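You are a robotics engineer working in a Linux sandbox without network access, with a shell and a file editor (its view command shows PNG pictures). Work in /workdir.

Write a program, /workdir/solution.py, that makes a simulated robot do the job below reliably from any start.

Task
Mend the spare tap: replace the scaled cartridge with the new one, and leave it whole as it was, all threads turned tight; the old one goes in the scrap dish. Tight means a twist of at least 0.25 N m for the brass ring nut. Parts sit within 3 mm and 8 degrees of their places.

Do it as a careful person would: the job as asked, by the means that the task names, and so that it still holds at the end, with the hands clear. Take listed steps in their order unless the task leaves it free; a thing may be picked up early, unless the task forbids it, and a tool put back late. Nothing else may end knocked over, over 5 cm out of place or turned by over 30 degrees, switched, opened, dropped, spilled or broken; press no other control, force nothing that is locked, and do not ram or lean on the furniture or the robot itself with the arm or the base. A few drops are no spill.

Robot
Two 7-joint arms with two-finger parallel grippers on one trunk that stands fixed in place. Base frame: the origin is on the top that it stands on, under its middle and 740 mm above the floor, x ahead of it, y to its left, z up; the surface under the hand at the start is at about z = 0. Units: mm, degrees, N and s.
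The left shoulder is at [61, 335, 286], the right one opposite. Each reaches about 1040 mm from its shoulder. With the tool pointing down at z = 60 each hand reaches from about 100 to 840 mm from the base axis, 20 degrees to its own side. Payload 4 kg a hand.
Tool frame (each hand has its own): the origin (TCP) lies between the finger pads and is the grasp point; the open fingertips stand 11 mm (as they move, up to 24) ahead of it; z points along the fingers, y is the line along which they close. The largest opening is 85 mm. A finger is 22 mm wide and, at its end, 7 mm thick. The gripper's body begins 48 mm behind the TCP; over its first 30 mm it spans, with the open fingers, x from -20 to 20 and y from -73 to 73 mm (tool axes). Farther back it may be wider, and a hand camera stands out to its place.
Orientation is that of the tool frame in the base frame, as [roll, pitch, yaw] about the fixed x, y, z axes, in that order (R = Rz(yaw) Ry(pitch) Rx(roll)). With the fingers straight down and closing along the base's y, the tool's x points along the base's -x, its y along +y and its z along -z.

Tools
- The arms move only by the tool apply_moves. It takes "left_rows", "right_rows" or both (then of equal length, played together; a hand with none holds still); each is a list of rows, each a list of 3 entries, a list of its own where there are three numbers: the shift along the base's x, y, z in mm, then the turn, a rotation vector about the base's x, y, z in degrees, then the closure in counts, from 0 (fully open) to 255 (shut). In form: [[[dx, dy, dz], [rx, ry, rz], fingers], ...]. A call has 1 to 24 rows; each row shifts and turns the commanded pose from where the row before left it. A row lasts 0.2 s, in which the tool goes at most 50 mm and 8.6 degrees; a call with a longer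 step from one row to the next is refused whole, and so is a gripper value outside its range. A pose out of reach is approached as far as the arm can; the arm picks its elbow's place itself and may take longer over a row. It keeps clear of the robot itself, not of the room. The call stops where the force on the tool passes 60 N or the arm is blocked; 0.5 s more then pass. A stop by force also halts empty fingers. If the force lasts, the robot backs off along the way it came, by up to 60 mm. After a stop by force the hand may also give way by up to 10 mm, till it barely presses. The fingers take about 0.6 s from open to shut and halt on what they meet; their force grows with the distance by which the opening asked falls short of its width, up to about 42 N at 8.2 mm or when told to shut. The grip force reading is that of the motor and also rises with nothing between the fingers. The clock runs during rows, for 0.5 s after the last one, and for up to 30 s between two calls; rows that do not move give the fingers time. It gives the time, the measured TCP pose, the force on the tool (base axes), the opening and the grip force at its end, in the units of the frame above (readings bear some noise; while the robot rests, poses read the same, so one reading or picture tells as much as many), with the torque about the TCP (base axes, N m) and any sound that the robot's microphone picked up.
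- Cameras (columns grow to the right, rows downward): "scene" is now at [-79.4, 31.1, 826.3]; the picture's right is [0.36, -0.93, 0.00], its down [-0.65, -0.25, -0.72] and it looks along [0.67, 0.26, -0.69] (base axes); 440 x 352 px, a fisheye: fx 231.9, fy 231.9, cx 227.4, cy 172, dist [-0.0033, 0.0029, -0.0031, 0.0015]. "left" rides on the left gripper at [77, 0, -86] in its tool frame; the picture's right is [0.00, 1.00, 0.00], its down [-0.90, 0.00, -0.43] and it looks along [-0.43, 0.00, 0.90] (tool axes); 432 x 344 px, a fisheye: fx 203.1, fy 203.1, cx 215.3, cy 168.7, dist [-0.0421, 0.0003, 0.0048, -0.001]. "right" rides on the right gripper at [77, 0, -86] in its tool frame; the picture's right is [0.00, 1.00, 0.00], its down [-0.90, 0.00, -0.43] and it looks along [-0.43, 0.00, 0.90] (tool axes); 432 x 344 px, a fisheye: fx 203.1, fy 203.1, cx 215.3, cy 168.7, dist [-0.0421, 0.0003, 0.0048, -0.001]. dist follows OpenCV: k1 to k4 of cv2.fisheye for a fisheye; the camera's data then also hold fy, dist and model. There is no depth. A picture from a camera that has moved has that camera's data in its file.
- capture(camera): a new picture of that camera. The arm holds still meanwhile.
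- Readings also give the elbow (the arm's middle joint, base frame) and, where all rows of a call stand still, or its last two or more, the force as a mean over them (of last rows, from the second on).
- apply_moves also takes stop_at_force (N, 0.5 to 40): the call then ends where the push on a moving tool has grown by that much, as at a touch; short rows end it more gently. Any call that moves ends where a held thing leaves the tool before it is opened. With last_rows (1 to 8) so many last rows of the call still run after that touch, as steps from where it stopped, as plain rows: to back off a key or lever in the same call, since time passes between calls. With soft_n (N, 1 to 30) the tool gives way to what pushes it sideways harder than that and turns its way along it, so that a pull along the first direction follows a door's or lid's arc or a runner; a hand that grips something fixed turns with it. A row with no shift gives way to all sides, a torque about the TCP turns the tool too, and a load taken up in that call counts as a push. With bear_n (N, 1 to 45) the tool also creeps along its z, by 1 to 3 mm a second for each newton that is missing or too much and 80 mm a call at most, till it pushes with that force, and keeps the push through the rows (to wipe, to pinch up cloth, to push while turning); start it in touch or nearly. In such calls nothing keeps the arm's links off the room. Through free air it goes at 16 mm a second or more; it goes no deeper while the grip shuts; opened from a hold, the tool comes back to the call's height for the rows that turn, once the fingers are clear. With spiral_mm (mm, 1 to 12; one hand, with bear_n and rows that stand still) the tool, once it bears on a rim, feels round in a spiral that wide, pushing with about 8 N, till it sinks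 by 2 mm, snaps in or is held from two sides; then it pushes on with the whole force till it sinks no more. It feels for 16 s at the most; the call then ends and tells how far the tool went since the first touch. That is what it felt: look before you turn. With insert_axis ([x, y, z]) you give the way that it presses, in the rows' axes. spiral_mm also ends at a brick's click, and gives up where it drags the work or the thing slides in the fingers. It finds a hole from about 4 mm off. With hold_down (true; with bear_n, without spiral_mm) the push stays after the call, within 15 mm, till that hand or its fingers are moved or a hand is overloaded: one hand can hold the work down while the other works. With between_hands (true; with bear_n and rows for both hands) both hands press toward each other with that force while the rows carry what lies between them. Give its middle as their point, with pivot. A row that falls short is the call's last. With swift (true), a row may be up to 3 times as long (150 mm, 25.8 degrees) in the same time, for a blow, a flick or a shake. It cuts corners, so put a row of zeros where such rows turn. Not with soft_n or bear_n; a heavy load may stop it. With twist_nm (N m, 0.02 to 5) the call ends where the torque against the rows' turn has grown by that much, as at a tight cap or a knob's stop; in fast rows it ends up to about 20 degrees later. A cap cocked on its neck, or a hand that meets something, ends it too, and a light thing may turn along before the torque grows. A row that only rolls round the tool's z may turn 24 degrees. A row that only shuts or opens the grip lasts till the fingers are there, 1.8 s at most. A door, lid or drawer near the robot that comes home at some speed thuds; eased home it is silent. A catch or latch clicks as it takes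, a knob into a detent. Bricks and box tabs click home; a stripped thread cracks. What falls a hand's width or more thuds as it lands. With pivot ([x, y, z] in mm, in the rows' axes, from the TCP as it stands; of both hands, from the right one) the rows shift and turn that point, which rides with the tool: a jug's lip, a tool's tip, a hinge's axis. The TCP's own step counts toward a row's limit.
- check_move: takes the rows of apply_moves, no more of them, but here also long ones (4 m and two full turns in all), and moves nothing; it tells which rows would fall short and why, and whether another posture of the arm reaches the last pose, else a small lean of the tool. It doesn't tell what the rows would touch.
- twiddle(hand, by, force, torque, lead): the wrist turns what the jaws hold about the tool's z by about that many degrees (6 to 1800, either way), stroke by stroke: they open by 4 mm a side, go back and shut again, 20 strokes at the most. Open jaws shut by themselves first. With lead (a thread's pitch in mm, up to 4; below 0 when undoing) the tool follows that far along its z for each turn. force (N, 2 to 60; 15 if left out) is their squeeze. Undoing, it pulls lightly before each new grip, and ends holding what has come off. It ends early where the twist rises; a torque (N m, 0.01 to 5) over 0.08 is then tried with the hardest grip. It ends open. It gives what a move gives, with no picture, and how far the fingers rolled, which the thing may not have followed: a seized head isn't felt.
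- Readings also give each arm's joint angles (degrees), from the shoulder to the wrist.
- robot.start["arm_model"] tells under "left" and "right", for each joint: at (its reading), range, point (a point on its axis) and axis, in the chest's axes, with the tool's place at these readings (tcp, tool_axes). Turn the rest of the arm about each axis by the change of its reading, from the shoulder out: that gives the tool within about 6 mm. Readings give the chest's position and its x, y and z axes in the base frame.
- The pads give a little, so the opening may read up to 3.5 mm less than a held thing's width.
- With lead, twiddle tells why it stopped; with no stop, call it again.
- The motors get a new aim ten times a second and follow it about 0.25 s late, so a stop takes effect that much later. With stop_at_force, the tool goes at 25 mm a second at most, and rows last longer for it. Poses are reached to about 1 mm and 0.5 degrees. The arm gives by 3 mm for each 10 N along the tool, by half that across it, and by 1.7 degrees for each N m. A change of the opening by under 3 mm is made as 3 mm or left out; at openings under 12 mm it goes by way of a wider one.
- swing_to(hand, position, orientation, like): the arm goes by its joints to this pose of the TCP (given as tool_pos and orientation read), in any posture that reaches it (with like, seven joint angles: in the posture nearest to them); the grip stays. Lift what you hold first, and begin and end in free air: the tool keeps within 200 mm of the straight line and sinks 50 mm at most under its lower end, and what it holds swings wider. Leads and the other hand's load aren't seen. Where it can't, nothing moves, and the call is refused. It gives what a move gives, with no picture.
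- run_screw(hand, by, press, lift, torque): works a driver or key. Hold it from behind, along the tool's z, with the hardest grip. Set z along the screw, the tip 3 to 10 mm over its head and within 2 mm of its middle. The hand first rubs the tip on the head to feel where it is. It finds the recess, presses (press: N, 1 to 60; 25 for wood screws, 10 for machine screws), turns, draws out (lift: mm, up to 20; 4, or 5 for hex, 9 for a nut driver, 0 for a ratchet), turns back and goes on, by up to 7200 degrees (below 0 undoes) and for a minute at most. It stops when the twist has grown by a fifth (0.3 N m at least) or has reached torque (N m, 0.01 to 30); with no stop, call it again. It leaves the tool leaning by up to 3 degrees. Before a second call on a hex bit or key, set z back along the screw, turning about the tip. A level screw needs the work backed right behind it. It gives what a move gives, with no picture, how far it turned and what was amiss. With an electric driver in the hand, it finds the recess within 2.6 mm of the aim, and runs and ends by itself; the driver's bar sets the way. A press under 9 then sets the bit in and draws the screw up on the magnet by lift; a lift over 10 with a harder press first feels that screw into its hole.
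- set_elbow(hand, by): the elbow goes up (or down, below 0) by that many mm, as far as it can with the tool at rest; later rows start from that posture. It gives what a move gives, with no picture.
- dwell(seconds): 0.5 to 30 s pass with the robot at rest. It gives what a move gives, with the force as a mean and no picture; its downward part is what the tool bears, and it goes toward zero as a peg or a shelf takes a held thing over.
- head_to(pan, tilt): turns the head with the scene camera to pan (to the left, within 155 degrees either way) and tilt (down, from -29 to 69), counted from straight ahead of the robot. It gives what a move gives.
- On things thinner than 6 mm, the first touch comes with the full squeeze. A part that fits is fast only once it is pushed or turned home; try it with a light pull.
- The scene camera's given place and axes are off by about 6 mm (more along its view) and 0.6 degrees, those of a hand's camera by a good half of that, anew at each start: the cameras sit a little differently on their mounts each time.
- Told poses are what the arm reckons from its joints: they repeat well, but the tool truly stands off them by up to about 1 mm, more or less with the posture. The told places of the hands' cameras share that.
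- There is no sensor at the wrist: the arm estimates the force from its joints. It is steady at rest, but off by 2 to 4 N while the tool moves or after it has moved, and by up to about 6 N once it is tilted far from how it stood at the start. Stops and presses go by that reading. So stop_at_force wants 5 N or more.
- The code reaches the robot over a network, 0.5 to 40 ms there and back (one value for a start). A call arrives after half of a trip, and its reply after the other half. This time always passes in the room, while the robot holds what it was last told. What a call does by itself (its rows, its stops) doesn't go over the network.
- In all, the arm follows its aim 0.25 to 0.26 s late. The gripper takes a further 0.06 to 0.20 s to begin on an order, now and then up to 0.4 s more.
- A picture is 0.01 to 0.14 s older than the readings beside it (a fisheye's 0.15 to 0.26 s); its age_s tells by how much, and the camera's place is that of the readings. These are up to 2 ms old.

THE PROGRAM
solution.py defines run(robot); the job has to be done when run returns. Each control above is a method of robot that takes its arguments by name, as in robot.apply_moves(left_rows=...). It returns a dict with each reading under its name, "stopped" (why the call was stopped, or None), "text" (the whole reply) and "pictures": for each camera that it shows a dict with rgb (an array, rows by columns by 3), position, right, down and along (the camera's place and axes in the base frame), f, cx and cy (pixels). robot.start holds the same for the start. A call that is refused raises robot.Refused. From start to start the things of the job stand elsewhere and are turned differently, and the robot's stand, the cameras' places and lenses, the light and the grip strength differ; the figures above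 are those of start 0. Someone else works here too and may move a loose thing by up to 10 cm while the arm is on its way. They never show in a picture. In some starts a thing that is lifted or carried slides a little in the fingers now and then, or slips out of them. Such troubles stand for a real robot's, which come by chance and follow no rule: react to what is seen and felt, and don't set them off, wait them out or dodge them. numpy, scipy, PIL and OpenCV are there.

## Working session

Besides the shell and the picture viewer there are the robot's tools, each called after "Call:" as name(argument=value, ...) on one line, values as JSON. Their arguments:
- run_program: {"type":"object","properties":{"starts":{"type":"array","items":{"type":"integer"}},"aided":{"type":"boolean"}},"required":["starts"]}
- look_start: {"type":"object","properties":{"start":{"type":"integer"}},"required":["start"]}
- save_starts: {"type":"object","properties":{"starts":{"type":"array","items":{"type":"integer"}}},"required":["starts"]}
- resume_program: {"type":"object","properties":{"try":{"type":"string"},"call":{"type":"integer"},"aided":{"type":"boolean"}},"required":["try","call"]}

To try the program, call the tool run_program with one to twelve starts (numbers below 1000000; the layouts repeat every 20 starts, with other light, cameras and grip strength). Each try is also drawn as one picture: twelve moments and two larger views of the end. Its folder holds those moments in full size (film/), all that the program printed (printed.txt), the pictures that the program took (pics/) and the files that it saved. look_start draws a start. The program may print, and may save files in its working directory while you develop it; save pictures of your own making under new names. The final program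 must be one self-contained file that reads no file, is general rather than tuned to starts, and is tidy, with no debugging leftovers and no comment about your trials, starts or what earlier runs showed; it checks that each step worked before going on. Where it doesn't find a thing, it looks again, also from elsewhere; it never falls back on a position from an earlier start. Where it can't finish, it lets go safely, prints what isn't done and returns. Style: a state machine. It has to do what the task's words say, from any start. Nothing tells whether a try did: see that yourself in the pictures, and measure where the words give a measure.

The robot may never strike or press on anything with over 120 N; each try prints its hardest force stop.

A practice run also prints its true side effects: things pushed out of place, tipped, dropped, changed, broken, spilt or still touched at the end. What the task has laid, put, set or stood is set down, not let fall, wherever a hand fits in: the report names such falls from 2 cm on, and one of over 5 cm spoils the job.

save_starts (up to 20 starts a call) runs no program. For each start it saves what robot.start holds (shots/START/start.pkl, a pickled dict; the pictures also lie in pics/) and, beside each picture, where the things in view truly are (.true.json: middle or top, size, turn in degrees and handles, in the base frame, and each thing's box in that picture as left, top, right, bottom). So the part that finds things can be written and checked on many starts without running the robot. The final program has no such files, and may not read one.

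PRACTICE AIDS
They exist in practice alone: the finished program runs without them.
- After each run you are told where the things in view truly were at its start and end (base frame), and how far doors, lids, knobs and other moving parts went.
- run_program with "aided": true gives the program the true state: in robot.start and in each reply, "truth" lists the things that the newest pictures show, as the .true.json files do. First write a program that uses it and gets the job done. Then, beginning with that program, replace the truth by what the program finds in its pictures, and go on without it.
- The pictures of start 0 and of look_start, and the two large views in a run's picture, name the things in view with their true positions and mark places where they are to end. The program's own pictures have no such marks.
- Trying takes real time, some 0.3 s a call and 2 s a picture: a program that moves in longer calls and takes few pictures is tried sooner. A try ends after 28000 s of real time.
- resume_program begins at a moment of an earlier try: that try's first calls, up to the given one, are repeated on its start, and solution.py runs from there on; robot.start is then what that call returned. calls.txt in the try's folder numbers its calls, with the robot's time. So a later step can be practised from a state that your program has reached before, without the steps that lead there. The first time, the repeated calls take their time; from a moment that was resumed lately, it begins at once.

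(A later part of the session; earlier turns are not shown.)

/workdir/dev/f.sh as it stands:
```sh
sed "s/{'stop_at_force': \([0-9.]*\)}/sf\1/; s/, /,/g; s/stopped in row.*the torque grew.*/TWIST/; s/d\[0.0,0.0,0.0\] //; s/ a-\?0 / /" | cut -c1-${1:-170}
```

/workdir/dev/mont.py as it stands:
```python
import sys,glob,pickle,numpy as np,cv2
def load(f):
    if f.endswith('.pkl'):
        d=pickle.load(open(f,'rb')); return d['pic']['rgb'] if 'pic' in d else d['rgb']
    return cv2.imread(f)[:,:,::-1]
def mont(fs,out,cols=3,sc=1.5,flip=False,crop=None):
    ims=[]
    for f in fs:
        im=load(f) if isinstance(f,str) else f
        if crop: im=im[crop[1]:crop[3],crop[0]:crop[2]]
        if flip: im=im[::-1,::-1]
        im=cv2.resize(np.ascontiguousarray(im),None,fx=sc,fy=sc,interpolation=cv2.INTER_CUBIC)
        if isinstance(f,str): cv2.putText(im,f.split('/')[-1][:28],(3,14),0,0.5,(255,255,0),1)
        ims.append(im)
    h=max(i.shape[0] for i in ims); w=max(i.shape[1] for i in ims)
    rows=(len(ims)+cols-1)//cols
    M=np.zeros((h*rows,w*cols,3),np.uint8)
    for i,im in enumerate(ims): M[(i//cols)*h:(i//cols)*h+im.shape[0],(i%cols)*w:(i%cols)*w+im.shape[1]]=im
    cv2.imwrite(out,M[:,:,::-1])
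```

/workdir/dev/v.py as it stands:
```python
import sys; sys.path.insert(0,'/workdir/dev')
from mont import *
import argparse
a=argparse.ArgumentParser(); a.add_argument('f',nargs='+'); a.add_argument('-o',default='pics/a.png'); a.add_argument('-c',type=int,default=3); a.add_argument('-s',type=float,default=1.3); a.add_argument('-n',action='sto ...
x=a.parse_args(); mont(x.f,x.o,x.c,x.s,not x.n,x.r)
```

Call:
run_program(starts=[11,109,112,101,107,115,106,117], aided=true)

```text
start 11: the program ran to its end; ended at 1017 s after 628 calls; force stops 0; side effects: none; picture: runs/027_start11/film.png
truly, at the start (base frame, mm): spare mixer tap middle [271.0, 34.0, 52.0], turned -57.0 degrees; new cartridge middle [481.0, 168.0, 17.0], turned 62.0 degrees; chrome dome cover middle [252.0, 63.0, 111.0], turned -57.0 degrees; mixer handle middle [271.0, 34.0, 149.0], turned -57.0 degrees; scrap dish top [330.0, -275.0, 4.0], turned -84.0 degrees; spare tap leaflet middle [614.0, 16.0, 133.0], turned -91.0 degrees; scrap dish middle [330.0, -275.0, 13.0], turned -84.0 degrees; cartridge board middle [401.0, 263.0, 4.0], turned -114.0 degrees
truly, at the end (base frame, mm): spare mixer tap middle [271.0, 34.0, 52.0], turned -57.0 degrees; new cartridge middle [252.0, 63.0, 113.0], turned -48.0 degrees; chrome dome cover middle [252.0, 63.0, 111.0], turned -66.0 degrees; mixer handle middle [270.0, 34.0, 149.0], turned -58.0 degrees; scaled cartridge middle [323.0, -277.0, 21.0], turned -79.0 degrees; scrap dish top [330.0, -275.0, 4.0], turned -84.0 degrees; mill crank middle [35.0, 175.0, 13.0], turned -178.0 degrees; coarse filter middle [35.0, -105.0, 30.0], turned -96.0 degrees; cartridge board middle [401.0, 263.0, 4.0], turned -114.0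 degrees; spare tap leaflet middle [614.0, 16.0, 133.0], turned -91.0 degrees
take_off (ring nut): the part slipped out of the fingers
scrap (scaled cartridge): the part slipped out of the fingers
fetch (scaled cartridge): the fingers cannot get round it
fetch (new cartridge): the part slipped out of the fingers
park (new cartridge): the part slipped out of the fingers
fetch (ring nut): the part slipped out of the fingers
fetch (ring nut): the part slipped out of the fingers
The tap is mended.
real 1659 calls 625

start 109: the program ran to its end; ended at 993 s after 616 calls; force stops 0; side effects: tap cartridge was dropped, not set down; tap handle was dropped, not set down; tap cartridge old was dropped, not set down; picture: runs/027_start109/film.png
truly, at the start (base frame, mm): spare mixer tap middle [401.0, -9.0, 52.0], turned -61.0 degrees; new cartridge middle [418.0, 194.0, 41.0], turned -103.0 degrees; chrome dome cover middle [384.0, 21.0, 111.0], turned -61.0 degrees; mixer handle middle [401.0, -9.0, 149.0], turned -61.0 degrees; scrap dish top [354.0, -232.0, 4.0], turned -72.0 degrees; scrap dish middle [354.0, -232.0, 13.0], turned -72.0 degrees; cartridge board middle [361.0, 215.0, 4.0], turned -90.0 degrees; spare tap leaflet middle [640.0, -24.0, 133.0], turned -93.0 degrees
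truly, at the end (base frame, mm): spare mixer tap middle [401.0, -9.0, 52.0], turned -61.0 degrees; new cartridge middle [384.0, 21.0, 113.0], turned -88.0 degrees; chrome dome cover middle [384.0, 21.0, 111.0], turned 34.0 degrees; mixer handle middle [401.0, -9.0, 149.0], turned -61.0 degrees; scaled cartridge middle [353.0, -232.0, 37.0], turned -1.0 degrees; scrap dish top [354.0, -232.0, 4.0], turned -72.0 degrees; spare tap leaflet middle [640.0, -24.0, 133.0], turned -93.0 degrees; cartridge board middle [361.0, 215.0, 4.0], turned -90.0 degrees; scrap dish middle [354.0, -232.0, 13.0], turned -72.0 degrees
park (handle): the part slipped out of the fingers
park (dome cover): the part slipped out of the fingers
stand_up (dome cover): the part slipped out of the fingers
recover (dome cover): the arm cannot reach its aim
scrap (scaled cartridge): the part slipped out of the fingers
fetch (new cartridge): the part slipped out of the fingers
fetch (dome cover): the fingers cannot get round it
fetch (dome cover): the fingers cannot get round it
fetch (dome cover): the fingers cannot get round it
fetch (dome cover): it is out of reach
The tap is mended.
real 1517 calls 612

start 112: the program ran to its end; ended at 691 s after 438 calls; force stops 0; side effects: none; picture: runs/027_start112/film.png
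truly, at the start (base frame, mm): spare mixer tap middle [355.0, -12.0, 52.0], turned -46.0 degrees; new cartridge middle [305.0, 198.0, 41.0], turned 48.0 degrees; chrome dome cover middle [330.0, 13.0, 111.0], turned -46.0 degrees; mixer handle middle [354.0, -12.0, 149.0], turned -46.0 degrees; scrap dish top [284.0, -234.0, 4.0], turned -125.0 degrees; cartridge board middle [350.0, 228.0, 4.0], turned -58.0 degrees; spare tap leaflet middle [599.0, -41.0, 133.0], turned -90.0 degrees; scrap dish middle [284.0, -234.0, 13.0], turned -125.0 degrees
truly, at the end (base frame, mm): spare mixer tap middle [354.0, -12.0, 52.0], turned -46.0 degrees; new cartridge middle [330.0, 13.0, 113.0], turned -94.0 degrees; chrome dome cover middle [330.0, 13.0, 111.0], turned -46.0 degrees; mixer handle middle [354.0, -11.0, 149.0], turned -46.0 degrees; scaled cartridge middle [297.0, -230.0, 37.0], turned -67.0 degrees; scrap dish top [284.0, -234.0, 4.0], turned -125.0 degrees; spare tap leaflet middle [599.0, -41.0, 133.0], turned -90.0 degrees; cartridge board middle [350.0, 228.0, 4.0], turned -58.0 degrees; scrap dish middle [284.0, -234.0, 13.0], turned -125.0 degrees
take_off (scaled cartridge): the part slipped out of the fingers
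offer (new cartridge): the part slipped out of the fingers
fetch (handle): the part slipped out of the fingers
The tap is mended.
real 1103 calls 435

start 101: the program ran to its end; ended at 2242 s after 1451 calls; force stops 0; side effects: none; picture: runs/027_start101/film.png
truly, at the start (base frame, mm): spare mixer tap middle [279.0, -74.0, 52.0], turned -59.0 degrees; new cartridge middle [307.0, 182.0, 41.0], turned -118.0 degrees; chrome dome cover middle [261.0, -44.0, 111.0], turned -59.0 degrees; mixer handle middle [279.0, -74.0, 149.0], turned -59.0 degrees; scrap dish top [292.0, -314.0, 4.0], turned -117.0 degrees; scrap dish middle [292.0, -314.0, 13.0], turned -117.0 degrees; spare tap leaflet middle [575.0, -144.0, 133.0], turned -94.0 degrees; cartridge board middle [330.0, 160.0, 4.0], turned -64.0 degrees
truly, at the end (base frame, mm): spare mixer tap middle [278.0, -74.0, 52.0], turned -58.0 degrees; new cartridge middle [261.0, -44.0, 113.0], turned -114.0 degrees; brass ring nut middle [260.0, -44.0, 109.0], turned -20.0 degrees; chrome dome cover middle [260.0, -44.0, 111.0], turned -153.0 degrees; mixer handle middle [408.0, 8.0, 18.0], turned -64.0 degrees; scaled cartridge middle [286.0, -313.0, 37.0], turned -85.0 degrees; scrap dish top [292.0, -314.0, 4.0], turned -117.0 degrees; cartridge board middle [330.0, 160.0, 4.0], turned -64.0 degrees; spare tap leaflet middle [575.0, -144.0, 133.0], turned -94.0 degrees; scrap dish middle [292.0, -314.0, 13.0], turned -117.0 degrees
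park (handle): the part slipped out of the fingers
pick_off (handle): it is not on the tap
fetch (handle): it is not where it was
fetch (handle): it is not where it was
fetch (handle): the fingers cannot get round it
take_off (scaled cartridge): the part slipped out of the fingers
fetch (new cartridge): it is out of reach
press (dome cover): it is not home
fetch (handle): the part slipped out of the fingers
fetch (handle): the part slipped out of the fingers
fetch (handle): the fingers cannot get round it
fetch (handle): the fingers cannot get round it
park (handle): the part slipped out of the fingers
fetch (handle): the part slipped out of the fingers
fetch (handle): the part slipped out of the fingers
fetch (handle): the part slipped out of the fingers
fetch (handle): the part slipped out of the fingers
Not done: the handle is on the table.
real 3431 calls 1448

start 107: the program ran to its end; ended at 694 s after 460 calls; force stops 0; side effects: tap handle was dropped, not set down; tap cartridge was dropped, not set down; tap nut was dropped, not set down; picture: runs/027_start107/film.png
truly, at the start (base frame, mm): spare mixer tap middle [188.0, -14.0, 52.0], turned -132.0 degrees; new cartridge middle [308.0, 241.0, 41.0], turned 139.0 degrees; chrome dome cover middle [212.0, 12.0, 111.0], turned -132.0 degrees; mixer handle middle [189.0, -14.0, 149.0], turned -132.0 degrees; scrap dish top [299.0, -288.0, 4.0], turned -67.0 degrees; spare tap leaflet middle [564.0, -93.0, 133.0], turned -82.0 degrees; scrap dish middle [299.0, -288.0, 13.0], turned -67.0 degrees; cartridge board middle [320.0, 197.0, 4.0], turned -75.0 degrees
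truly, at the end (base frame, mm): spare mixer tap middle [189.0, -14.0, 52.0], turned -132.0 degrees; new cartridge middle [212.0, 12.0, 113.0], turned 67.0 degrees; chrome dome cover middle [212.0, 12.0, 111.0], turned -76.0 degrees; mixer handle middle [189.0, -13.0, 149.0], turned -132.0 degrees; scaled cartridge middle [296.0, -288.0, 37.0], turned -158.0 degrees; scrap dish top [300.0, -288.0, 4.0], turned -67.0 degrees; cartridge board middle [320.0, 197.0, 4.0], turned -75.0 degrees; coarse filter middle [-15.0, -155.0, 30.0], turned -96.0 degrees; mill crank middle [-15.0, 125.0, 13.0], turned -178.0 degrees; spare tap leaflet middle [564.0, -93.0, 133.0], turned -82.0 degrees; scrap dish middle [300.0, -288.0, 13.0], turned -67.0 degrees
park (handle): the part slipped out of the fingers
fetch (handle): the part slipped out of the fingers
take_off (ring nut): the part slipped out of the fingers
offer (new cartridge): the part slipped out of the fingers
offer (ring nut): the part slipped out of the fingers
The tap is mended.
real 1112 calls 456

start 115: the program ran to its end; ended at 653 s after 409 calls; force stops 0; side effects: none; picture: runs/027_start115/film.png
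truly, at the start (base frame, mm): spare mixer tap middle [213.0, 18.0, 52.0], turned -125.0 degrees; new cartridge middle [253.0, 209.0, 41.0], turned -136.0 degrees; chrome dome cover middle [233.0, 46.0, 111.0], turned -125.0 degrees; mixer handle middle [213.0, 18.0, 149.0], turned -125.0 degrees; scrap dish top [361.0, -231.0, 4.0], turned -108.0 degrees; cartridge board middle [283.0, 259.0, 4.0], turned -68.0 degrees; spare tap leaflet middle [578.0, -27.0, 133.0], turned -95.0 degrees; scrap dish middle [361.0, -231.0, 13.0], turned -108.0 degrees
truly, at the end (base frame, mm): spare mixer tap middle [213.0, 18.0, 52.0], turned -125.0 degrees; new cartridge middle [234.0, 46.0, 113.0], turned 156.0 degrees; chrome dome cover middle [233.0, 46.0, 111.0], turned -70.0 degrees; mixer handle middle [213.0, 18.0, 149.0], turned -126.0 degrees; scaled cartridge middle [361.0, -232.0, 37.0], turned 110.0 degrees; scrap dish top [361.0, -231.0, 4.0], turned -108.0 degrees; cartridge board middle [283.0, 259.0, 4.0], turned -68.0 degrees; coarse filter middle [-15.0, -105.0, 30.0], turned -96.0 degrees; spare tap leaflet middle [578.0, -27.0, 133.0], turned -95.0 degrees; mill crank middle [-15.0, 175.0, 13.0], turned -178.0 degrees; scrap dish middle [361.0, -231.0, 13.0], turned -108.0 degrees
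take_off (handle): the part slipped out of the fingers
take_off (scaled cartridge): the part slipped out of the fingers
fetch (new cartridge): the part slipped out of the fingers
The tap is mended.
real 1066 calls 406

start 106: the program ran to its end; ended at 560 s after 325 calls; force stops 0; side effects: none; picture: runs/027_start106/film.png
truly, at the start (base frame, mm): spare mixer tap middle [393.0, -23.0, 52.0], turned -127.0 degrees; new cartridge middle [463.0, 235.0, 41.0], turned 105.0 degrees; chrome dome cover middle [414.0, 5.0, 111.0], turned -127.0 degrees; mixer handle middle [393.0, -23.0, 149.0], turned -127.0 degrees; scrap dish top [339.0, -325.0, 4.0], turned -117.0 degrees; cartridge board middle [400.0, 215.0, 4.0], turned -121.0 degrees; spare tap leaflet middle [629.0, -50.0, 133.0], turned -92.0 degrees
truly, at the end (base frame, mm): spare mixer tap middle [393.0, -23.0, 52.0], turned -127.0 degrees; new cartridge middle [463.0, 235.0, 41.0], turned 105.0 degrees; brass ring nut middle [248.0, -140.0, 13.0], turned -4.0 degrees; chrome dome cover middle [536.0, -404.0, 26.0], turned 59.0 degrees; mixer handle middle [183.0, -61.0, 18.0], turned -122.0 degrees; scaled cartridge middle [424.0, 8.0, 117.0], turned -22.0 degrees; scrap dish top [339.0, -325.0, 4.0], turned -117.0 degrees; spare tap leaflet middle [629.0, -50.0, 133.0], turned -92.0 degrees; cartridge board middle [400.0, 215.0, 4.0], turned -121.0 degrees; scrap dish middle [339.0, -325.0, 13.0], turned -117.0 degrees
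park (dome cover): the part slipped out of the fingers
take_off (scaled cartridge): the part slipped out of the fingers
pick_off (scaled cartridge): the fingers did not close on it
pick_off (scaled cartridge): the fingers did not close on it
pick_off (scaled cartridge): the fingers did not close on it
pick_off (scaled cartridge): the fingers did not close on it
pick_off (scaled cartridge): the fingers did not close on it
pick_off (scaled cartridge): the fingers did not close on it
pick_off (scaled cartridge): the fingers did not close on it
pick_off (scaled cartridge): the fingers did not close on it
pick_off (scaled cartridge): the fingers did not close on it
pick_off (scaled cartridge): the fingers did not close on it
Not done: the handle is on the table.
Not done: the dome cover is on the table.
Not done: the ring nut is on the table.
Not done: the scaled cartridge is loose on the tap.
Not done: the new cartridge is on the table.
real 793 calls 323

start 117: the program ran to its end; ended at 582 s after 373 calls; force stops 0; side effects: none; picture: runs/027_start117/film.png
truly, at the start (base frame, mm): spare mixer tap middle [391.0, -108.0, 52.0], turned -71.0 degrees; new cartridge middle [356.0, 189.0, 41.0], turned -159.0 degrees; chrome dome cover middle [380.0, -75.0, 111.0], turned -71.0 degrees; mixer handle middle [391.0, -108.0, 149.0], turned -71.0 degrees; scrap dish top [346.0, -324.0, 4.0], turned -86.0 degrees; spare tap leaflet middle [617.0, -119.0, 133.0], turned -95.0 degrees; scrap dish middle [346.0, -324.0, 13.0], turned -86.0 degrees; cartridge board middle [338.0, 133.0, 4.0], turned -71.0 degrees
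truly, at the end (base frame, mm): spare mixer tap middle [390.0, -108.0, 52.0], turned -71.0 degrees; new cartridge middle [379.0, -75.0, 113.0], turned -154.0 degrees; chrome dome cover middle [378.0, -75.0, 111.0], turned -152.0 degrees; mixer handle middle [390.0, -108.0, 149.0], turned -71.0 degrees; scaled cartridge middle [347.0, -324.0, 37.0], turned -139.0 degrees; scrap dish top [346.0, -324.0, 4.0], turned -86.0 degrees; spare tap leaflet middle [617.0, -119.0, 133.0], turned -95.0 degrees; cartridge board middle [338.0, 133.0, 4.0], turned -71.0 degrees; scrap dish middle [346.0, -324.0, 13.0], turned -86.0 degrees
take_off (handle): the part slipped out of the fingers
scrap (scaled cartridge): the part slipped out of the fingers
The tap is mended.
real 909 calls 371
```

```bash
cd /workdir/runs && for s in 11 109 112 101 107 115 106 117; do echo "== $s"; grep -B1 ">>>" 027_start$s/log.txt | grep -v "^--" | awk '/INJECTED SLIP/{inj=1;next} /INJECTED YAW/{next} /^>>> .*slipped/{print (inj?"INJ ":"NAT ") $2,$3,$4, prev; inj=0} !/^>>>/{match($0,/ p \[[^]]*\]/); prev=$1" "substr($0,RSTART,RLENGTH)}' | head -12; done; awk '/take_off:scaled/{f=1} f' 027_start106/log.txt | bash ../dev/f.sh 170 | sed -n 8,42p
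```

```text
== 11
INJ take_off (ring nut): 117  p [251.8, 63.5, 215.2]
INJ scrap (scaled cartridge): 161  p [261.5, 19.4, 214.6]
NAT fetch (new cartridge): 246  p [465.7, 175.4, 138.3]
INJ park (new cartridge): 277  p [415.7, 84.4, 214.9]
NAT fetch (ring nut): 362  p [536.8, -428.3, 185.2]
NAT fetch (ring nut): 385  p [517.0, -387.7, 214.5]
== 109
INJ park (handle): the 40  p [292.4, -20.0, 215.1]
NAT park (dome cover): 81  p [247.3, 44.0, 214.5]
INJ stand_up (dome cover): 115  p [203.8, 59.7, 191.7]
INJ scrap (scaled cartridge): 233  p [363.0, -136.7, 214.1]
INJ fetch (new cartridge): 276  p [416.1, 192.1, 168.0]
== 112
INJ take_off (scaled cartridge): 138  p [331.3, 13.7, 170.0]
INJ offer (new cartridge): 190  p [315.5, 123.9, 214.6]
INJ fetch (handle): the 386  p [190.1, -67.0, 48.9]
== 101
INJ park (handle): the 38  p [270.8, -64.4, 214.6]
INJ take_off (scaled cartridge): 297  p [260.4, -43.9, 169.7]
INJ fetch (handle): the 585  p [393.3, 41.0, 143.4]
NAT fetch (handle): the 608  p [404.8, 38.3, 126.4]
NAT park (handle): the 790  p [476.7, 172.5, 216.2]
NAT fetch (handle): the 818  p [243.6, 319.3, 132.3]
NAT fetch (handle): the 952  p [475.8, 172.7, 108.9]
NAT fetch (handle): the 1014  p [391.9, 41.4, 144.7]
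NAT fetch (handle): the 1160  p [474.5, 174.4, 185.7]
== 107
INJ park (handle): the 38  p [332.2, -103.4, 214.5]
NAT fetch (handle): the 53  p [355.1, -86.0, 119.7]
INJ take_off (ring nut): 166  p [211.7, 10.6, 172.6]
INJ offer (new cartridge): 239  p [287.3, 189.3, 214.4]
INJ offer (ring nut): 295  p [345.4, 60.6, 214.5]
== 115
INJ take_off (handle): the 42  p [232.3, 45.2, 193.2]
INJ take_off (scaled cartridge): 163  p [232.2, 46.1, 169.7]
INJ fetch (new cartridge): 214  p [251.3, 208.7, 121.4]
== 106
INJ park (dome cover): 57  p [481.1, -341.0, 214.8]
INJ take_off (scaled cartridge): 169  p [412.2, 4.9, 191.9]
== 117
INJ take_off (handle): the 36  p [378.9, -75.0, 193.7]
INJ scrap (scaled cartridge): 158  p [366.2, -179.3, 215.1]
163 274 take_off:scaled d[0.0,0.0,-49.4] g78 sf7.0 p [413.6,3.9,129.1] F [2.0,-1.1,-0.8] Tz 0.03 w 58.8 j [63,37,31,31]  
   TRUE scaled cartridge [413.0,5.0,113.0] yaw -127.0 tilt 0
   TAP moved 0.76 [412.6,4.1] [-1.4,-0.9]
165 275 take_off:scaled d[-1.0,0.2,0.4] g78  p [412.6,4.5,129.9] F [0.0,-1.1,0.1] Tz 0.02 w 58.8 j [63,37,31,31]  
166 277 take_off:scaled g255  p [412.5,4.5,129.9] F [0.1,-1.0,0.1] Tz 0.03 w 34.8 j [63,37,31,31]  
167 279 take_off:scaled d[0.0,0.0,16.0] g255 sf22 p [412.3,4.7,146.5] F [1.4,-4.2,0.1] Tz -0.01 w 34.8 j [64,35,32,30]  
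>>> INJECTED SLIP
169 282 take_off:scaled d[0,0,0] g255  p [412.2,4.9,191.9] F [1.8,-1.6,-0.2] Tz -0.16 w 0.0 j [65,32,34,28]  
>>> take_off (scaled cartridge): the part slipped out of the fingers
170 283 recover:scaled g207  p [412.2,4.9,191.8] F [1.8,-1.6,0.0] Tz -0.16 w 16.0 j [65,32,34,28]  
171 284 recover:scaled d[0.0,0.0,23.2] g207  p [412.3,4.6,214.8] F [1.4,-1.8,0.3] Tz -0.01 w 16.0 j [65,31,34,27]  
172 285 search:scaled g0  p [412.2,4.5,214.5] F [1.3,-1.7,0.4] Tz -0.01 w 84.8 j [65,31,34,27]  
173 287 search:scaled d[-82.2,-4.5,115.5] a-45 g0  p [330.7,-0.2,330.0] F [0.4,-1.4,-0.2] Tz -0.06 w 84.8 j [84,19,48,-26]  
   TRUE scaled cartridge [426.0,16.0,122.0] yaw -108.0 tilt 69
   FOUND scaled cartridge [([439.4,-607.4,8.0],4,90,np.float64(0.42)),([439.7,-604.2,8.0],0,0,np.float64(0.31)),([9.2,87.7,0.0],-17,90,np.float64(0.28))] 0.2s
175 293 search:scaled d[-80.7,0.2,20.0] a160 g0  p [248.3,-0.4,350.2] F [1.8,-0.8,-0.6] Tz -0.07 w 85.2 j [76,9,19,113]  
   TRUE scaled cartridge [426.0,16.0,122.0] yaw -108.0 tilt 69
   FOUND scaled cartridge [] 0.2s
177 296 search:scaled d[81.7,190.4,-20.2] g0  p [330.7,190.5,329.0] F [0.2,-1.7,-0.3] Tz -0.06 w 85.2 j [69,41,18,113]  
   TRUE scaled cartridge [426.0,16.0,122.0] yaw -108.0 tilt 69
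   FOUND scaled cartridge [] 0.2s
179 299 search:scaled d[-0.7,-420.5,21.0] a-50 g0  p [328.9,-230.3,349.9] F [2.7,-1.3,-0.3] Tz -0.19 w 85.2 j [58,-5,34,96]  
   TRUE scaled cartridge [426.0,16.0,122.0] yaw -108.0 tilt 69
   FOUND scaled cartridge [] 0.1s
181 300 pick_off:scaled g0  p [329.0,-230.0,349.8] F [2.5,-1.3,-0.3] Tz -0.2 w 85.2 j [58,-5,34,96]  
182 303 pick_off:scaled d[83.6,234.1,-134.8] a-65 g0  p [413.2,3.6,215.2] F [2.2,-1.2,0.9] Tz 0.06 w 85.2 j [67,31,39,30]  
   TRUE scaled cartridge [426.0,16.0,122.0] yaw -108.0 tilt 69
   TAP moved 1.03 [413.5,4.6] [-0.6,-0.4]
184 304 pick_off:scaled d[0.3,1.0,-10.2] g0  p [413.5,4.7,205.2] F [0.7,-2.0,0.5] Tz -0.03 w 85.2 j [67,32,38,30]  
   TRUE scaled cartridge [426.0,16.0,122.0] yaw -108.0 tilt 69
   TAP moved 0.51 [413.3,4.2] [-0.7,-0.7]
186 305 pick_off:scaled d[-0.2,-0.5,-0.2] g0  p [413.5,4.7,205.3] F [0.7,-1.9,0.6] Tz -0.02 w 85.2 j [67,32,38,30]  
187 309 pick_off:scaled d[0.0,0.0,-75.8] g0 sf7.0 p [413.2,4.1,129.7] F [2.1,-1.8,0.3] Tz 0.11 w 84.8 j [66,38,36,34]  
188 310 pick_off:scaled g255  p [413.1,3.8,129.5] F [1.3,-1.7,0.4] Tz 0.14 w 34.8 j [66,38,36,34]  
189 312 pick_off:scaled g0  p [413.1,3.7,129.5] F [1.5,-1.5,0.4] Tz 0.15 w 85.2 j [66,38,36,34]  
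```

```bash
cd /workdir/runs && awk '/take_off:scaled/{f=1} f' 027_start106/log.txt | bash ../dev/f.sh 150 | sed -n 43,60p; cd ..; rm -f pics/a.png; R=runs/027_start106; ls $R/v*pick_off* | head -8;  python3 dev/v.py -c 3 -s 2.2 -r 100 60 340 300 $(ls $R/v*pick_off* | sed -n '2p;4p;6p') $R/v174* $R/v176* $R/v178*
```

```text
190 314 pick_off:scaled a-90 g0  p [413.4,4.9,129.4] F [0.1,-2.8,0.2] Tz -0.17 w 85.2 j [78,46,60,-42]  
191 315 pick_off:scaled g255  p [414.2,5.3,130.8] F [2.8,-0.8,2.4] Tz -0.05 w 53.5 j [78,46,60,-42]  
>>> pick_off (scaled cartridge): the fingers did not close on it
192 316 recover:scaled g47  p [413.0,4.4,129.9] F [2.3,-3.0,2.0] Tz 0.01 w 69.2 j [78,46,60,-42]  
193 318 recover:scaled d[0.0,0.0,85.1] g47  p [412.9,4.5,215.6] F [1.8,-3.5,0.0] Tz 0.05 w 69.2 j [80,40,65,-47]  
194 319 recover:scaled d[0.0,0.0,134.4] g47  p [413.0,4.3,349.7] F [0.4,-1.1,1.3] Tz -0.07 w 69.2 j [78,34,67,-54]  
195 330.1 SWING right [350.1,-134.8,440.2] [38.5,5.1,5.7,76.7,-0.8,98.2,146.8] None
196 331 pick_off:scaled g0  p [350.1,-134.8,440.1] F [2.7,-0.2,0.1] Tz -0.09 w 85.2 j [38,5,6,147]  
197 335 pick_off:scaled d[63.2,139.0,-225.1] a-126 g0  p [413.3,4.2,215.6] F [1.3,-2.1,1.1] Tz 0.0 w 85.2 j [53,29,15,18]  
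   TRUE scaled cartridge [428.0,11.0,121.0] yaw -108.0 tilt 78
   TAP moved 0.38 [413.6,4.4] [-0.5,-0.5]
199 336 pick_off:scaled d[0.3,0.2,-10.6] g0  p [413.3,4.2,205.3] F [1.4,-2.8,0.7] Tz 0.16 w 85.2 j [53,29,15,18]  
   TRUE scaled cartridge [428.0,11.0,121.0] yaw -108.0 tilt 78
   TAP moved 0.31 [413.5,4.6] [-0.6,-0.3]
201 338 pick_off:scaled d[0.2,0.4,-0.3] g0  p [413.6,5.3,204.3] F [2.6,-2.3,0.8] Tz 0.09 w 85.2 j [53,29,15,18]  
202 341 pick_off:scaled d[0.0,0.0,-74.8] g0 sf7.0 p [413.1,5.1,129.9] F [0.2,-2.1,0.2] Tz -0.09 w 85.2 j [52,35,13,19]  
203 343 pick_off:scaled g255  p [413.4,4.8,130.0] F [0.2,-1.8,0.1] Tz -0.08 w 47.5 j [52,35,13,19]  
204 344 pick_off:scaled g0  p [413.4,4.8,130.0] F [-0.1,-1.6,0.0] Tz -0.09 w 85.2 j [52,35,13,19]  
runs/027_start106/v183_pick_off_scaled.pkl
runs/027_start106/v185_pick_off_scaled.pkl
runs/027_start106/v198_pick_off_scaled.pkl
runs/027_start106/v200_pick_off_scaled.pkl
runs/027_start106/v211_pick_off_scaled.pkl
runs/027_start106/v213_pick_off_scaled.pkl
runs/027_start106/v226_pick_off_scaled.pkl
runs/027_start106/v228_pick_off_scaled.pkl
```

View /workdir/pics/a.png

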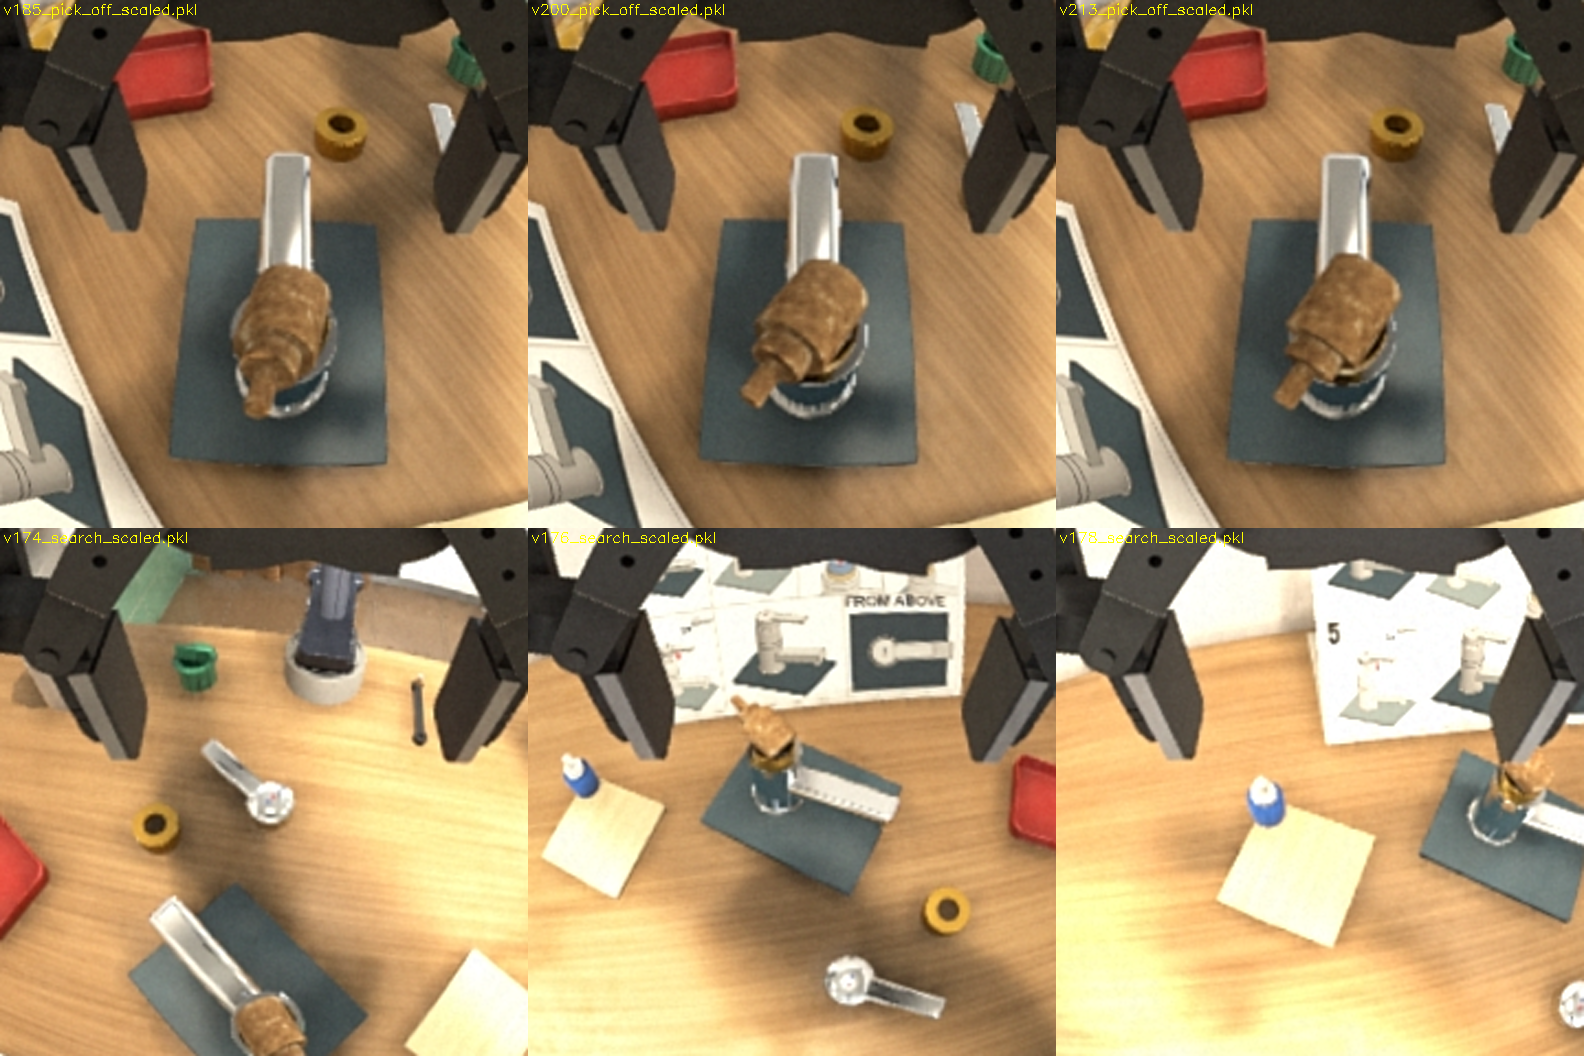

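```bash
cd /workdir/runs && grep -A2 "INJECTED SLIP" 025_start11/log.txt | grep ">>>"; awk '$1>=560 && $1<=700 {f=1} $1>700 && $1<3000{f=0} f' 027_start101/log.txt | grep -v "CHECK" | bash ../dev/f.sh 175 | sed 's/np.float64//g; s/ j \[.*\]//; s/ F \[[^]]*\] Tz [-0-9.]*//' | head -120
```

```text
>>> INJECTED SLIP
>>> fetch (dome cover): the part slipped out of the fingers
>>> INJECTED SLIP
>>> scrap (scaled cartridge): the part slipped out of the fingers
560 881 offer:dome d[0.0,0.0,-47.0] g255 sf6.0 p [260.7,-43.3,136.1] w 52.1  
561 883 offer:dome d[0.0,0.0,-17.6] g255 sf6.0 p [260.4,-43.4,124.6] w 52.1 STOP 
562 884 offer:dome d[0.0,0.0,-4.6] g255 sf6.0 p [260.4,-43.4,124.6] w 52.1 STOP 
563 885 offer:dome g57  p [260.8,-42.5,124.7] w 66.0  
564 886 press:dome d[0.0,0.0,41.3] g57  p [260.8,-43.2,165.4] w 66.0  
565 887 press:dome g147  p [260.8,-43.2,165.3] w 36.0  
   TRUE dome cover [260.0,-44.0,112.0] yaw -153.0 tilt 0
   TAP moved 0.39 [260.5,-43.0] [1.0,1.3]
567 888 press:dome d[-0.3,0.2,-3.3] g147  p [260.9,-43.0,162.5] w 36.0  
568 891 press:dome d[0.0,0.0,-16.5] g147 sf6.0 p [260.3,-42.5,153.4] w 36.0 STOP 
569 892 press:dome d[0.0,0.0,-7.4] g147 sf6.0 p [260.6,-42.7,153.4] w 36.0 STOP 
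570 895 press:dome g147 {'bear_n': 32} p [261.6,-41.6,151.7] w 35.3
571 896 press:dome d[0.0,0.0,14.0] g147  p [260.1,-42.2,150.6] w 40.3 STOP ['stopped in row 2 (right hand): the held thing left the t
572 897 press:dome d[0.0,0.0,7.0] g147  p [260.1,-42.1,154.6] w 34.4 STOP ['stopped in row 2 (right hand): the held thing left the to
573 898 press:dome d[0.0,0.0,60.4] g147  p [259.9,-42.9,215.4] w 36.0  
575 899 fetch:handle g21  p [260.0,-42.6,215.1] w 78.4  
576 901 fetch:handle d[132.0,82.6,-0.1] a-12 g21  p [392.7,39.9,214.8] w 78.4  
   TRUE handle [405.0,7.0,18.0] yaw -70.0 tilt 0
   FOUND handle [([394.2,40.6,0.0],-71,0,(0.77)),([393.5,40.0,0.0],-70,180,(0.62)),([413.8,-19.4,0.0],-63,90,(0.41))] 0.5s
578 903 fetch:handle d[1.5,0.7,-133.8] a-2 g21  p [393.3,40.7,80.8] w 78.4  
   TRUE handle [405.0,7.0,18.0] yaw -70.0 tilt 0
   FOUND handle [([393.3,40.6,0.0],-70,0,(0.88)),([394.6,41.3,0.0],-71,180,(0.58)),([470.0,-19.0,8.0],-70,90,(0.49))] 0.5s
580 905 fetch:handle d[0.0,-0.1,0.0] a2 g21  p [393.4,41.0,81.0] w 78.4  
581 908 fetch:handle d[0.0,0.0,-56.0] g21 sf7.0 p [393.6,41.4,24.8] w 78.4  
   TRUE handle [405.0,7.0,18.0] yaw -70.0 tilt 0
   FOUND handle [([392.9,41.0,0.0],-70,0,(0.66)),([394.8,41.1,0.0],-73,180,(0.58)),([395.0,40.3,0.0],-73,180,(0.57))] 0.5s
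583 910 fetch:handle g255  p [393.9,41.1,25.1] w 48.0  
>>> INJECTED SLIP
585 914 fetch:handle d[0,0,0] g255  p [393.3,41.0,143.4] w 0.0  
>>> fetch (handle): the part slipped out of the fingers
586 915 recover:handle g207  p [393.3,41.0,143.4] w 16.1  
587 917 recover:handle d[0.0,0.0,71.6] g207  p [393.3,40.9,215.3] w 16.1  
588 918 search:handle g0  p [393.4,40.6,214.9] w 84.9  
589 922 search:handle d[-63.4,-40.6,115.1] a-100 g0  p [330.4,-0.0,329.5] w 84.9  
   TRUE handle [404.0,3.0,18.0] yaw -91.0 tilt 0
   FOUND handle [([404.0,37.9,0.0],-90,180,(0.72)),([404.0,37.1,0.0],-90,180,(0.71)),([404.0,40.3,0.0],-90,0,(0.65))] 0.5s
592 924 fetch:handle g21  p [330.4,-0.0,329.3] w 78.1  
593 927 fetch:handle d[73.6,37.9,-114.3] a80 g21  p [404.0,37.7,215.2] w 78.1  
   TRUE handle [404.0,3.0,18.0] yaw -91.0 tilt 0
   FOUND handle [([404.0,38.5,0.0],-90,0,(0.75)),([404.0,39.0,0.0],-90,0,(0.75)),([404.6,38.5,0.0],-90,180,(0.64))] 0.6s
595 929 fetch:handle d[0.6,0.8,-134.2] g21  p [405.1,38.1,81.0] w 78.1  
   TRUE handle [404.0,3.0,18.0] yaw -91.0 tilt 0
   FOUND handle [([404.0,38.7,0.0],-90,0,(0.86)),([404.0,38.6,0.0],-90,0,(0.86)),([404.0,38.1,0.0],-90,180,(0.61))] 0.5s
597 931 fetch:handle d[0.0,0.0,134.0] g21  p [405.1,38.4,215.3] w 78.1  
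599 932 fetch:handle g21  p [404.6,38.5,214.8] w 78.1  
600 933 fetch:handle d[-0.6,0.2,0.2] g21  p [404.8,38.4,215.8] w 78.1  
   TRUE handle [404.0,3.0,18.0] yaw -91.0 tilt 0
   FOUND handle [([404.0,38.5,0.0],-90,0,(0.76)),([404.0,39.0,0.0],-90,0,(0.75)),([403.4,37.8,0.0],-90,180,(0.61))] 0.5s
602 936 fetch:handle d[-0.8,0.1,-134.8] g21  p [403.7,38.4,79.7] w 78.1  
   TRUE handle [404.0,3.0,18.0] yaw -91.0 tilt 0
   FOUND handle [([404.6,38.5,0.0],-90,0,(0.86)),([404.0,39.1,0.0],-90,180,(0.6)),([479.7,66.0,8.0],-65,90,(0.48))] 0.5s
604 937 fetch:handle d[0.9,0.1,0.0] g21  p [404.5,38.7,80.3] w 78.1  
605 940 fetch:handle d[0.0,0.0,-55.3] g21 sf7.0 p [404.6,38.5,24.7] w 78.1  
   TRUE handle [404.0,3.0,18.0] yaw -91.0 tilt 0
   FOUND handle [([404.0,39.4,0.0],-90,0,(0.68)),([404.0,39.4,0.0],-90,180,(0.6)),([489.6,64.6,8.0],-2,180,(0.53))] 0.5s
607 942 fetch:handle g255  p [404.5,38.4,25.1] w 48.0  
608 944 fetch:handle d[0.0,0.0,189.9] g255  p [404.8,38.3,126.4] w 0.0 STOP ['stopped in row 5 (right hand): the held thing left th
>>> fetch (handle): the part slipped out of the fingers
609 945 recover:handle g207  p [404.8,38.4,126.1] w 16.1  
610 946 recover:handle d[0.0,0.0,88.9] g207  p [404.8,38.3,215.1] w 16.1  
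611 948 recover:handle d[0.0,0.0,134.9] g207  p [404.2,37.9,350.5] w 16.1  
612 954.8 SWING right [349.8,-135.5,439.9] [28.3,5.4,-6.1,76.5,0.5,98.2,145.6] None
613 956 search:handle g0  p [350.0,-134.8,439.8] w 85.2  
614 959 search:handle d[-20.0,-95.2,-89.8] a-60 g0  p [330.0,-229.9,350.4] w 85.2  
   TRUE handle [432.0,19.0,18.0] yaw -72.0 tilt 0
   FOUND handle [([421.9,52.4,0.0],-73,0,(0.73)),([420.0,48.6,0.0],-60,180,(0.63)),([420.7,48.1,0.0],-75,270,(0.47))] 0.5s
617 960 fetch:handle g21  p [330.0,-229.8,350.4] w 78.4  
618 963 fetch:handle d[91.9,282.2,-135.4] a27 g21  p [421.9,52.4,215.1] w 78.4  
619 964 fetch:handle d[0.0,0.0,-0.1] g21  p [421.6,52.6,215.4] w 78.4  
   TRUE handle [432.0,19.0,18.0] yaw -72.0 tilt 0
   FOUND handle [([422.5,51.4,0.0],-73,0,(0.76)),([421.3,50.8,0.0],-66,180,(0.63)),([494.6,54.0,8.0],-90,180,(0.49))] 0.5s
621 967 fetch:handle d[-3.6,1.7,-134.4] g21  p [418.1,53.3,80.7] w 78.4  
   TRUE handle [432.0,19.0,18.0] yaw -72.0 tilt 0
   FOUND handle [([417.8,54.6,0.0],-60,180,(0.55)),([476.3,59.2,8.0],25,180,(0.41)),([417.9,53.9,0.0],12,0,(0.4))] 0.6s
623 969 fetch:handle d[0.0,0.0,134.3] g21  p [418.7,53.3,215.9] w 78.4  
625 970 fetch:handle g21  p [417.9,53.8,215.5] w 78.4  
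626 971 fetch:handle g21  p [417.7,54.0,215.6] w 78.4  
627 972 fetch:handle d[0.1,0.6,-0.6] a-7 g21  p [419.2,54.6,214.5] w 78.4  
628 973 fetch:handle d[-1.4,-0.0,0.5] g21  p [417.5,55.0,215.8] w 78.4  
   TRUE handle [432.0,19.0,18.0] yaw -72.0 tilt 0
   FOUND handle [([421.3,52.0,0.0],-71,0,(0.77)),([421.9,52.0,0.0],-69,180,(0.63)),([421.1,54.8,0.0],-133,270,(0.4))] 0.6s
631 975 fetch:handle g21  p [417.6,55.0,215.9] w 78.4  
632 976 fetch:handle g21  p [416.8,55.2,215.3] w 78.4  
633 976 fetch:handle d[4.5,-3.2,-0.3] a9 g21  p [421.0,52.0,215.2] w 78.4  
634 978 fetch:handle d[0.3,0.0,-0.2] g21  p [421.6,51.8,214.1] w 78.4  
   TRUE handle [432.0,19.0,18.0] yaw -72.0 tilt 0
   FOUND handle [([421.3,52.6,0.0],-73,0,(0.75)),([420.7,51.4,0.0],-66,180,(0.63)),([495.0,53.9,8.0],-90,180,(0.49))] 0.6s
636 980 fetch:handle d[-4.8,3.7,-133.1] a-1 g21  p [417.0,54.9,80.8] w 78.4  
   TRUE handle [432.0,19.0,18.0] yaw -72.0 tilt 0
   FOUND handle [([417.8,55.2,0.0],-60,180,(0.55)),([477.4,60.4,8.0],25,180,(0.41)),([417.9,53.9,0.0],12,0,(0.4))] 0.5s
638 983 fetch:handle d[0.0,0.0,134.2] g21  p [416.3,55.3,215.8] w 78.4  
640 984 fetch:handle g21  p [416.5,55.3,215.3] w 78.4  
641 985 fetch:handle g21  p [416.0,55.1,215.8] w 78.4  
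642 986 fetch:handle d[1.8,0.1,-0.8] a-8 g21  p [419.3,54.7,214.5] w 78.4  
643 987 fetch:handle d[-1.5,0.5,0.5] g21  p [417.0,55.1,215.7] w 78.4  
   TRUE handle [432.0,19.0,18.0] yaw -72.0 tilt 0
   FOUND handle [([421.9,52.6,0.0],-73,0,(0.77)),([421.9,52.0,0.0],-69,180,(0.63)),([425.2,48.7,0.0],-75,0,(0.53))] 0.6s
646 988 fetch:handle g21  p [417.1,55.0,215.6] w 78.4  
647 989 fetch:handle g21  p [416.6,55.9,215.5] w 78.4  
648 990 fetch:handle d[5.3,-3.3,-0.5] a8 g21  p [421.9,52.4,214.8] w 78.4  
649 992 fetch:handle d[0.0,0.2,0.2] g21  p [422.3,52.8,215.2] w 78.4  
   TRUE handle [432.0,19.0,18.0] yaw -72.0 tilt 0
   FOUND handle [([422.5,51.4,0.0],-73,0,(0.76)),([421.9,50.8,0.0],-68,180,(0.63)),([495.3,54.0,8.0],-90,180,(0.49))] 0.5s
651 994 fetch:handle d[-4.3,1.5,-134.2] g21  p [417.5,53.7,80.9] w 78.4  
   TRUE handle [432.0,19.0,18.0] yaw -72.0 tilt 0
   FOUND handle [([417.8,55.2,0.0],-60,180,(0.56)),([478.6,59.8,8.0],24,180,(0.41)),([417.3,53.9,0.0],12,0,(0.39))] 0.5s
653 996 fetch:handle d[0.0,0.0,134.1] g21  p [417.9,54.1,214.9] w 78.4  
>>> fetch (handle): the fingers cannot get round it
654 997 recover:handle g0  p [418.0,54.3,215.2] w 85.2  
655 998 search:handle g0  p [418.0,54.3,215.2] w 85.2  
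656 999 search:handle g0  p [418.0,54.1,215.2] w 85.2  
657 1004 search:handle d[-88.0,-54.1,114.8] a-138 g0  p [330.5,0.7,329.3] w 85.2  
   TRUE handle [432.0,19.0,18.0] yaw -72.0 tilt 0
   FOUND handle [([422.7,50.3,0.0],-70,180,(0.72)),([421.2,50.7,0.0],-69,180,(0.72)),([421.8,52.7,0.0],-71,0,(0.67))] 0.6s
660 1006 fetch:handle g21  p [330.5,0.8,329.2] w 78.4  
661 1010 fetch:handle d[92.2,49.5,-114.2] a140 g21  p [423.9,50.3,214.6] w 78.4  
662 1012 fetch:handle d[-1.2,0.0,0.4] g21  p [422.4,50.4,215.3] w 78.4  
   TRUE handle [432.0,19.0,18.0] yaw -72.0 tilt 0
   FOUND handle [([421.9,52.0,0.0],-73,0,(0.75)),([421.9,51.5,0.0],-68,180,(0.62)),([495.0,54.4,8.0],-90,180,(0.49))] 0.5s
665 1013 fetch:handle g21  p [422.5,50.3,215.3] w 78.4  
```

```bash
cd /workdir/runs && for n in 790 818 952 1014 1160; do grep -B14 "^$n " 027_start101/log.txt | grep -v "CHECK" | grep -v "g21  p\|recover" | tail -7 | bash ../dev/f.sh 185 | sed 's/np.float64//g; s/ j \[.*\]//; s/ F \[[^]]*\] Tz [-0-9.]*//'; echo; done; cd ..; rm -f pics/a.png; R=runs/027_start101;  python3 dev/v.py -c 3 -s 1.3 $R/v620* $R/v622* $R/v81[0-9]* $R/v94[6-9]* $R/v95[0-1]*
```

```text
785 1185 fetch:handle d[0.0,0.0,-56.6] g21 sf7.0 p [486.7,160.1,24.3] w 78.4  
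   TRUE handle [481.0,125.0,18.0] yaw -102.0 tilt 0
   FOUND handle [([487.4,159.7,0.0],-103,0,(0.67)),([485.5,159.8,0.0],-95,180,(0.58)),([487.0,167.9,0.0],-115,270,(0.49))] 0.4s
787 1187 fetch:handle g255  p [486.8,160.3,24.9] w 47.7  
788 1189 fetch:handle d[0.0,0.0,190.1] g255  p [486.8,159.0,214.9] w 47.7  
>>> INJECTED YAW 13.929166415284442
790 1192 park:handle d[-10.8,13.0,0.1] a68 g255  p [476.7,172.5,216.2] w 0.0 STOP ['heard: thud','stopped in row 11 (right hand): the held thin

   TRUE handle [217.0,302.0,18.0] yaw -146.0 tilt 0
   FOUND handle [([245.9,321.2,0.0],-148,0,(0.83)),([247.2,321.2,0.0],-148,180,(0.61)),([197.2,290.9,8.0],-143,90,(0.46))] 0.5s
815 1230 fetch:handle d[0.0,0.0,-53.7] g21 sf7.0 p [243.6,319.6,26.9] w 78.1  
   TRUE handle [217.0,302.0,18.0] yaw -146.0 tilt 0
   FOUND handle [([244.6,321.5,0.0],-147,0,(0.65)),([245.3,320.9,0.0],-148,180,(0.56)),([250.0,325.0,0.0],123,270,(0.45))] 0.5s
817 1233 fetch:handle g255  p [243.6,319.8,27.3] w 48.0  
818 1234 fetch:handle d[0.0,0.0,187.7] g255  p [243.6,319.3,132.3] w 0.0 STOP ['stopped in row 5 (right hand): the held thing left the tool; the

   TRUE handle [512.0,165.0,18.0] yaw -10.0 tilt 0
   FOUND handle [([478.7,171.4,0.0],-10,0,(0.83)),([478.7,172.6,0.0],-15,180,(0.59)),([532.5,80.0,8.0],-13,180,(0.47))] 0.5s
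949 1450 fetch:handle d[0.0,0.0,-52.9] g21 sf7.0 p [476.1,172.8,28.0] w 78.7  
   TRUE handle [512.0,165.0,18.0] yaw -10.0 tilt 0
   FOUND handle [([479.4,171.4,0.0],-9,0,(0.71)),([478.9,171.8,0.0],-9,0,(0.7)),([477.5,171.4,0.0],-15,180,(0.52))] 0.6s
951 1452 fetch:handle g255  p [476.0,173.0,27.6] w 47.7  
952 1453 fetch:handle d[0.0,0.0,187.4] g255  p [475.8,172.7,108.9] w 0.0 STOP ['stopped in row 4 (right hand): the held thing left the tool; th

   TRUE handle [401.0,7.0,18.0] yaw -75.0 tilt 0
   FOUND handle [([391.4,40.6,0.0],-75,0,(0.88)),([393.2,41.3,0.0],-80,180,(0.59)),([479.7,66.9,8.0],-69,90,(0.5))] 0.6s
1011 1542 fetch:handle d[0.0,0.0,-56.0] g21 sf7.0 p [391.8,41.1,24.6] w 78.4  
   TRUE handle [401.0,7.0,18.0] yaw -75.0 tilt 0
   FOUND handle [([392.0,41.9,0.0],-75,0,(0.68)),([392.0,42.5,0.0],-79,180,(0.59)),([487.2,63.7,8.0],-81,180,(0.5))] 0.6s
1013 1544 fetch:handle g255  p [391.9,40.9,24.5] w 47.7  
1014 1546 fetch:handle d[0.0,0.0,190.5] g255  p [391.9,41.4,144.7] w 11.5 STOP ['stopped in row 6 (right hand): the held thing left the tool; 

   TRUE handle [507.0,161.0,18.0] yaw -20.0 tilt 0
   FOUND handle [([474.2,174.0,0.0],-20,0,(0.84)),([474.8,174.1,0.0],-20,0,(0.84)),([479.1,174.2,0.0],-29,180,(0.69))] 0.6s
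1157 1784 fetch:handle d[0.0,0.0,-55.6] g21 sf7.0 p [473.6,174.1,25.1] w 78.7  
   TRUE handle [507.0,161.0,18.0] yaw -20.0 tilt 0
   FOUND handle [([474.1,174.1,0.0],-20,0,(0.77)),([479.7,172.2,0.0],-32,180,(0.56)),([530.2,88.5,8.0],-20,180,(0.51))] 0.6s
1159 1787 fetch:handle g255  p [474.0,174.2,25.5] w 47.7  
1160 1789 fetch:handle d[0.0,0.0,189.5] g255  p [474.5,174.4,185.7] w 0.0 STOP ['stopped in row 7 (right hand): the held thing left the tool; the
```

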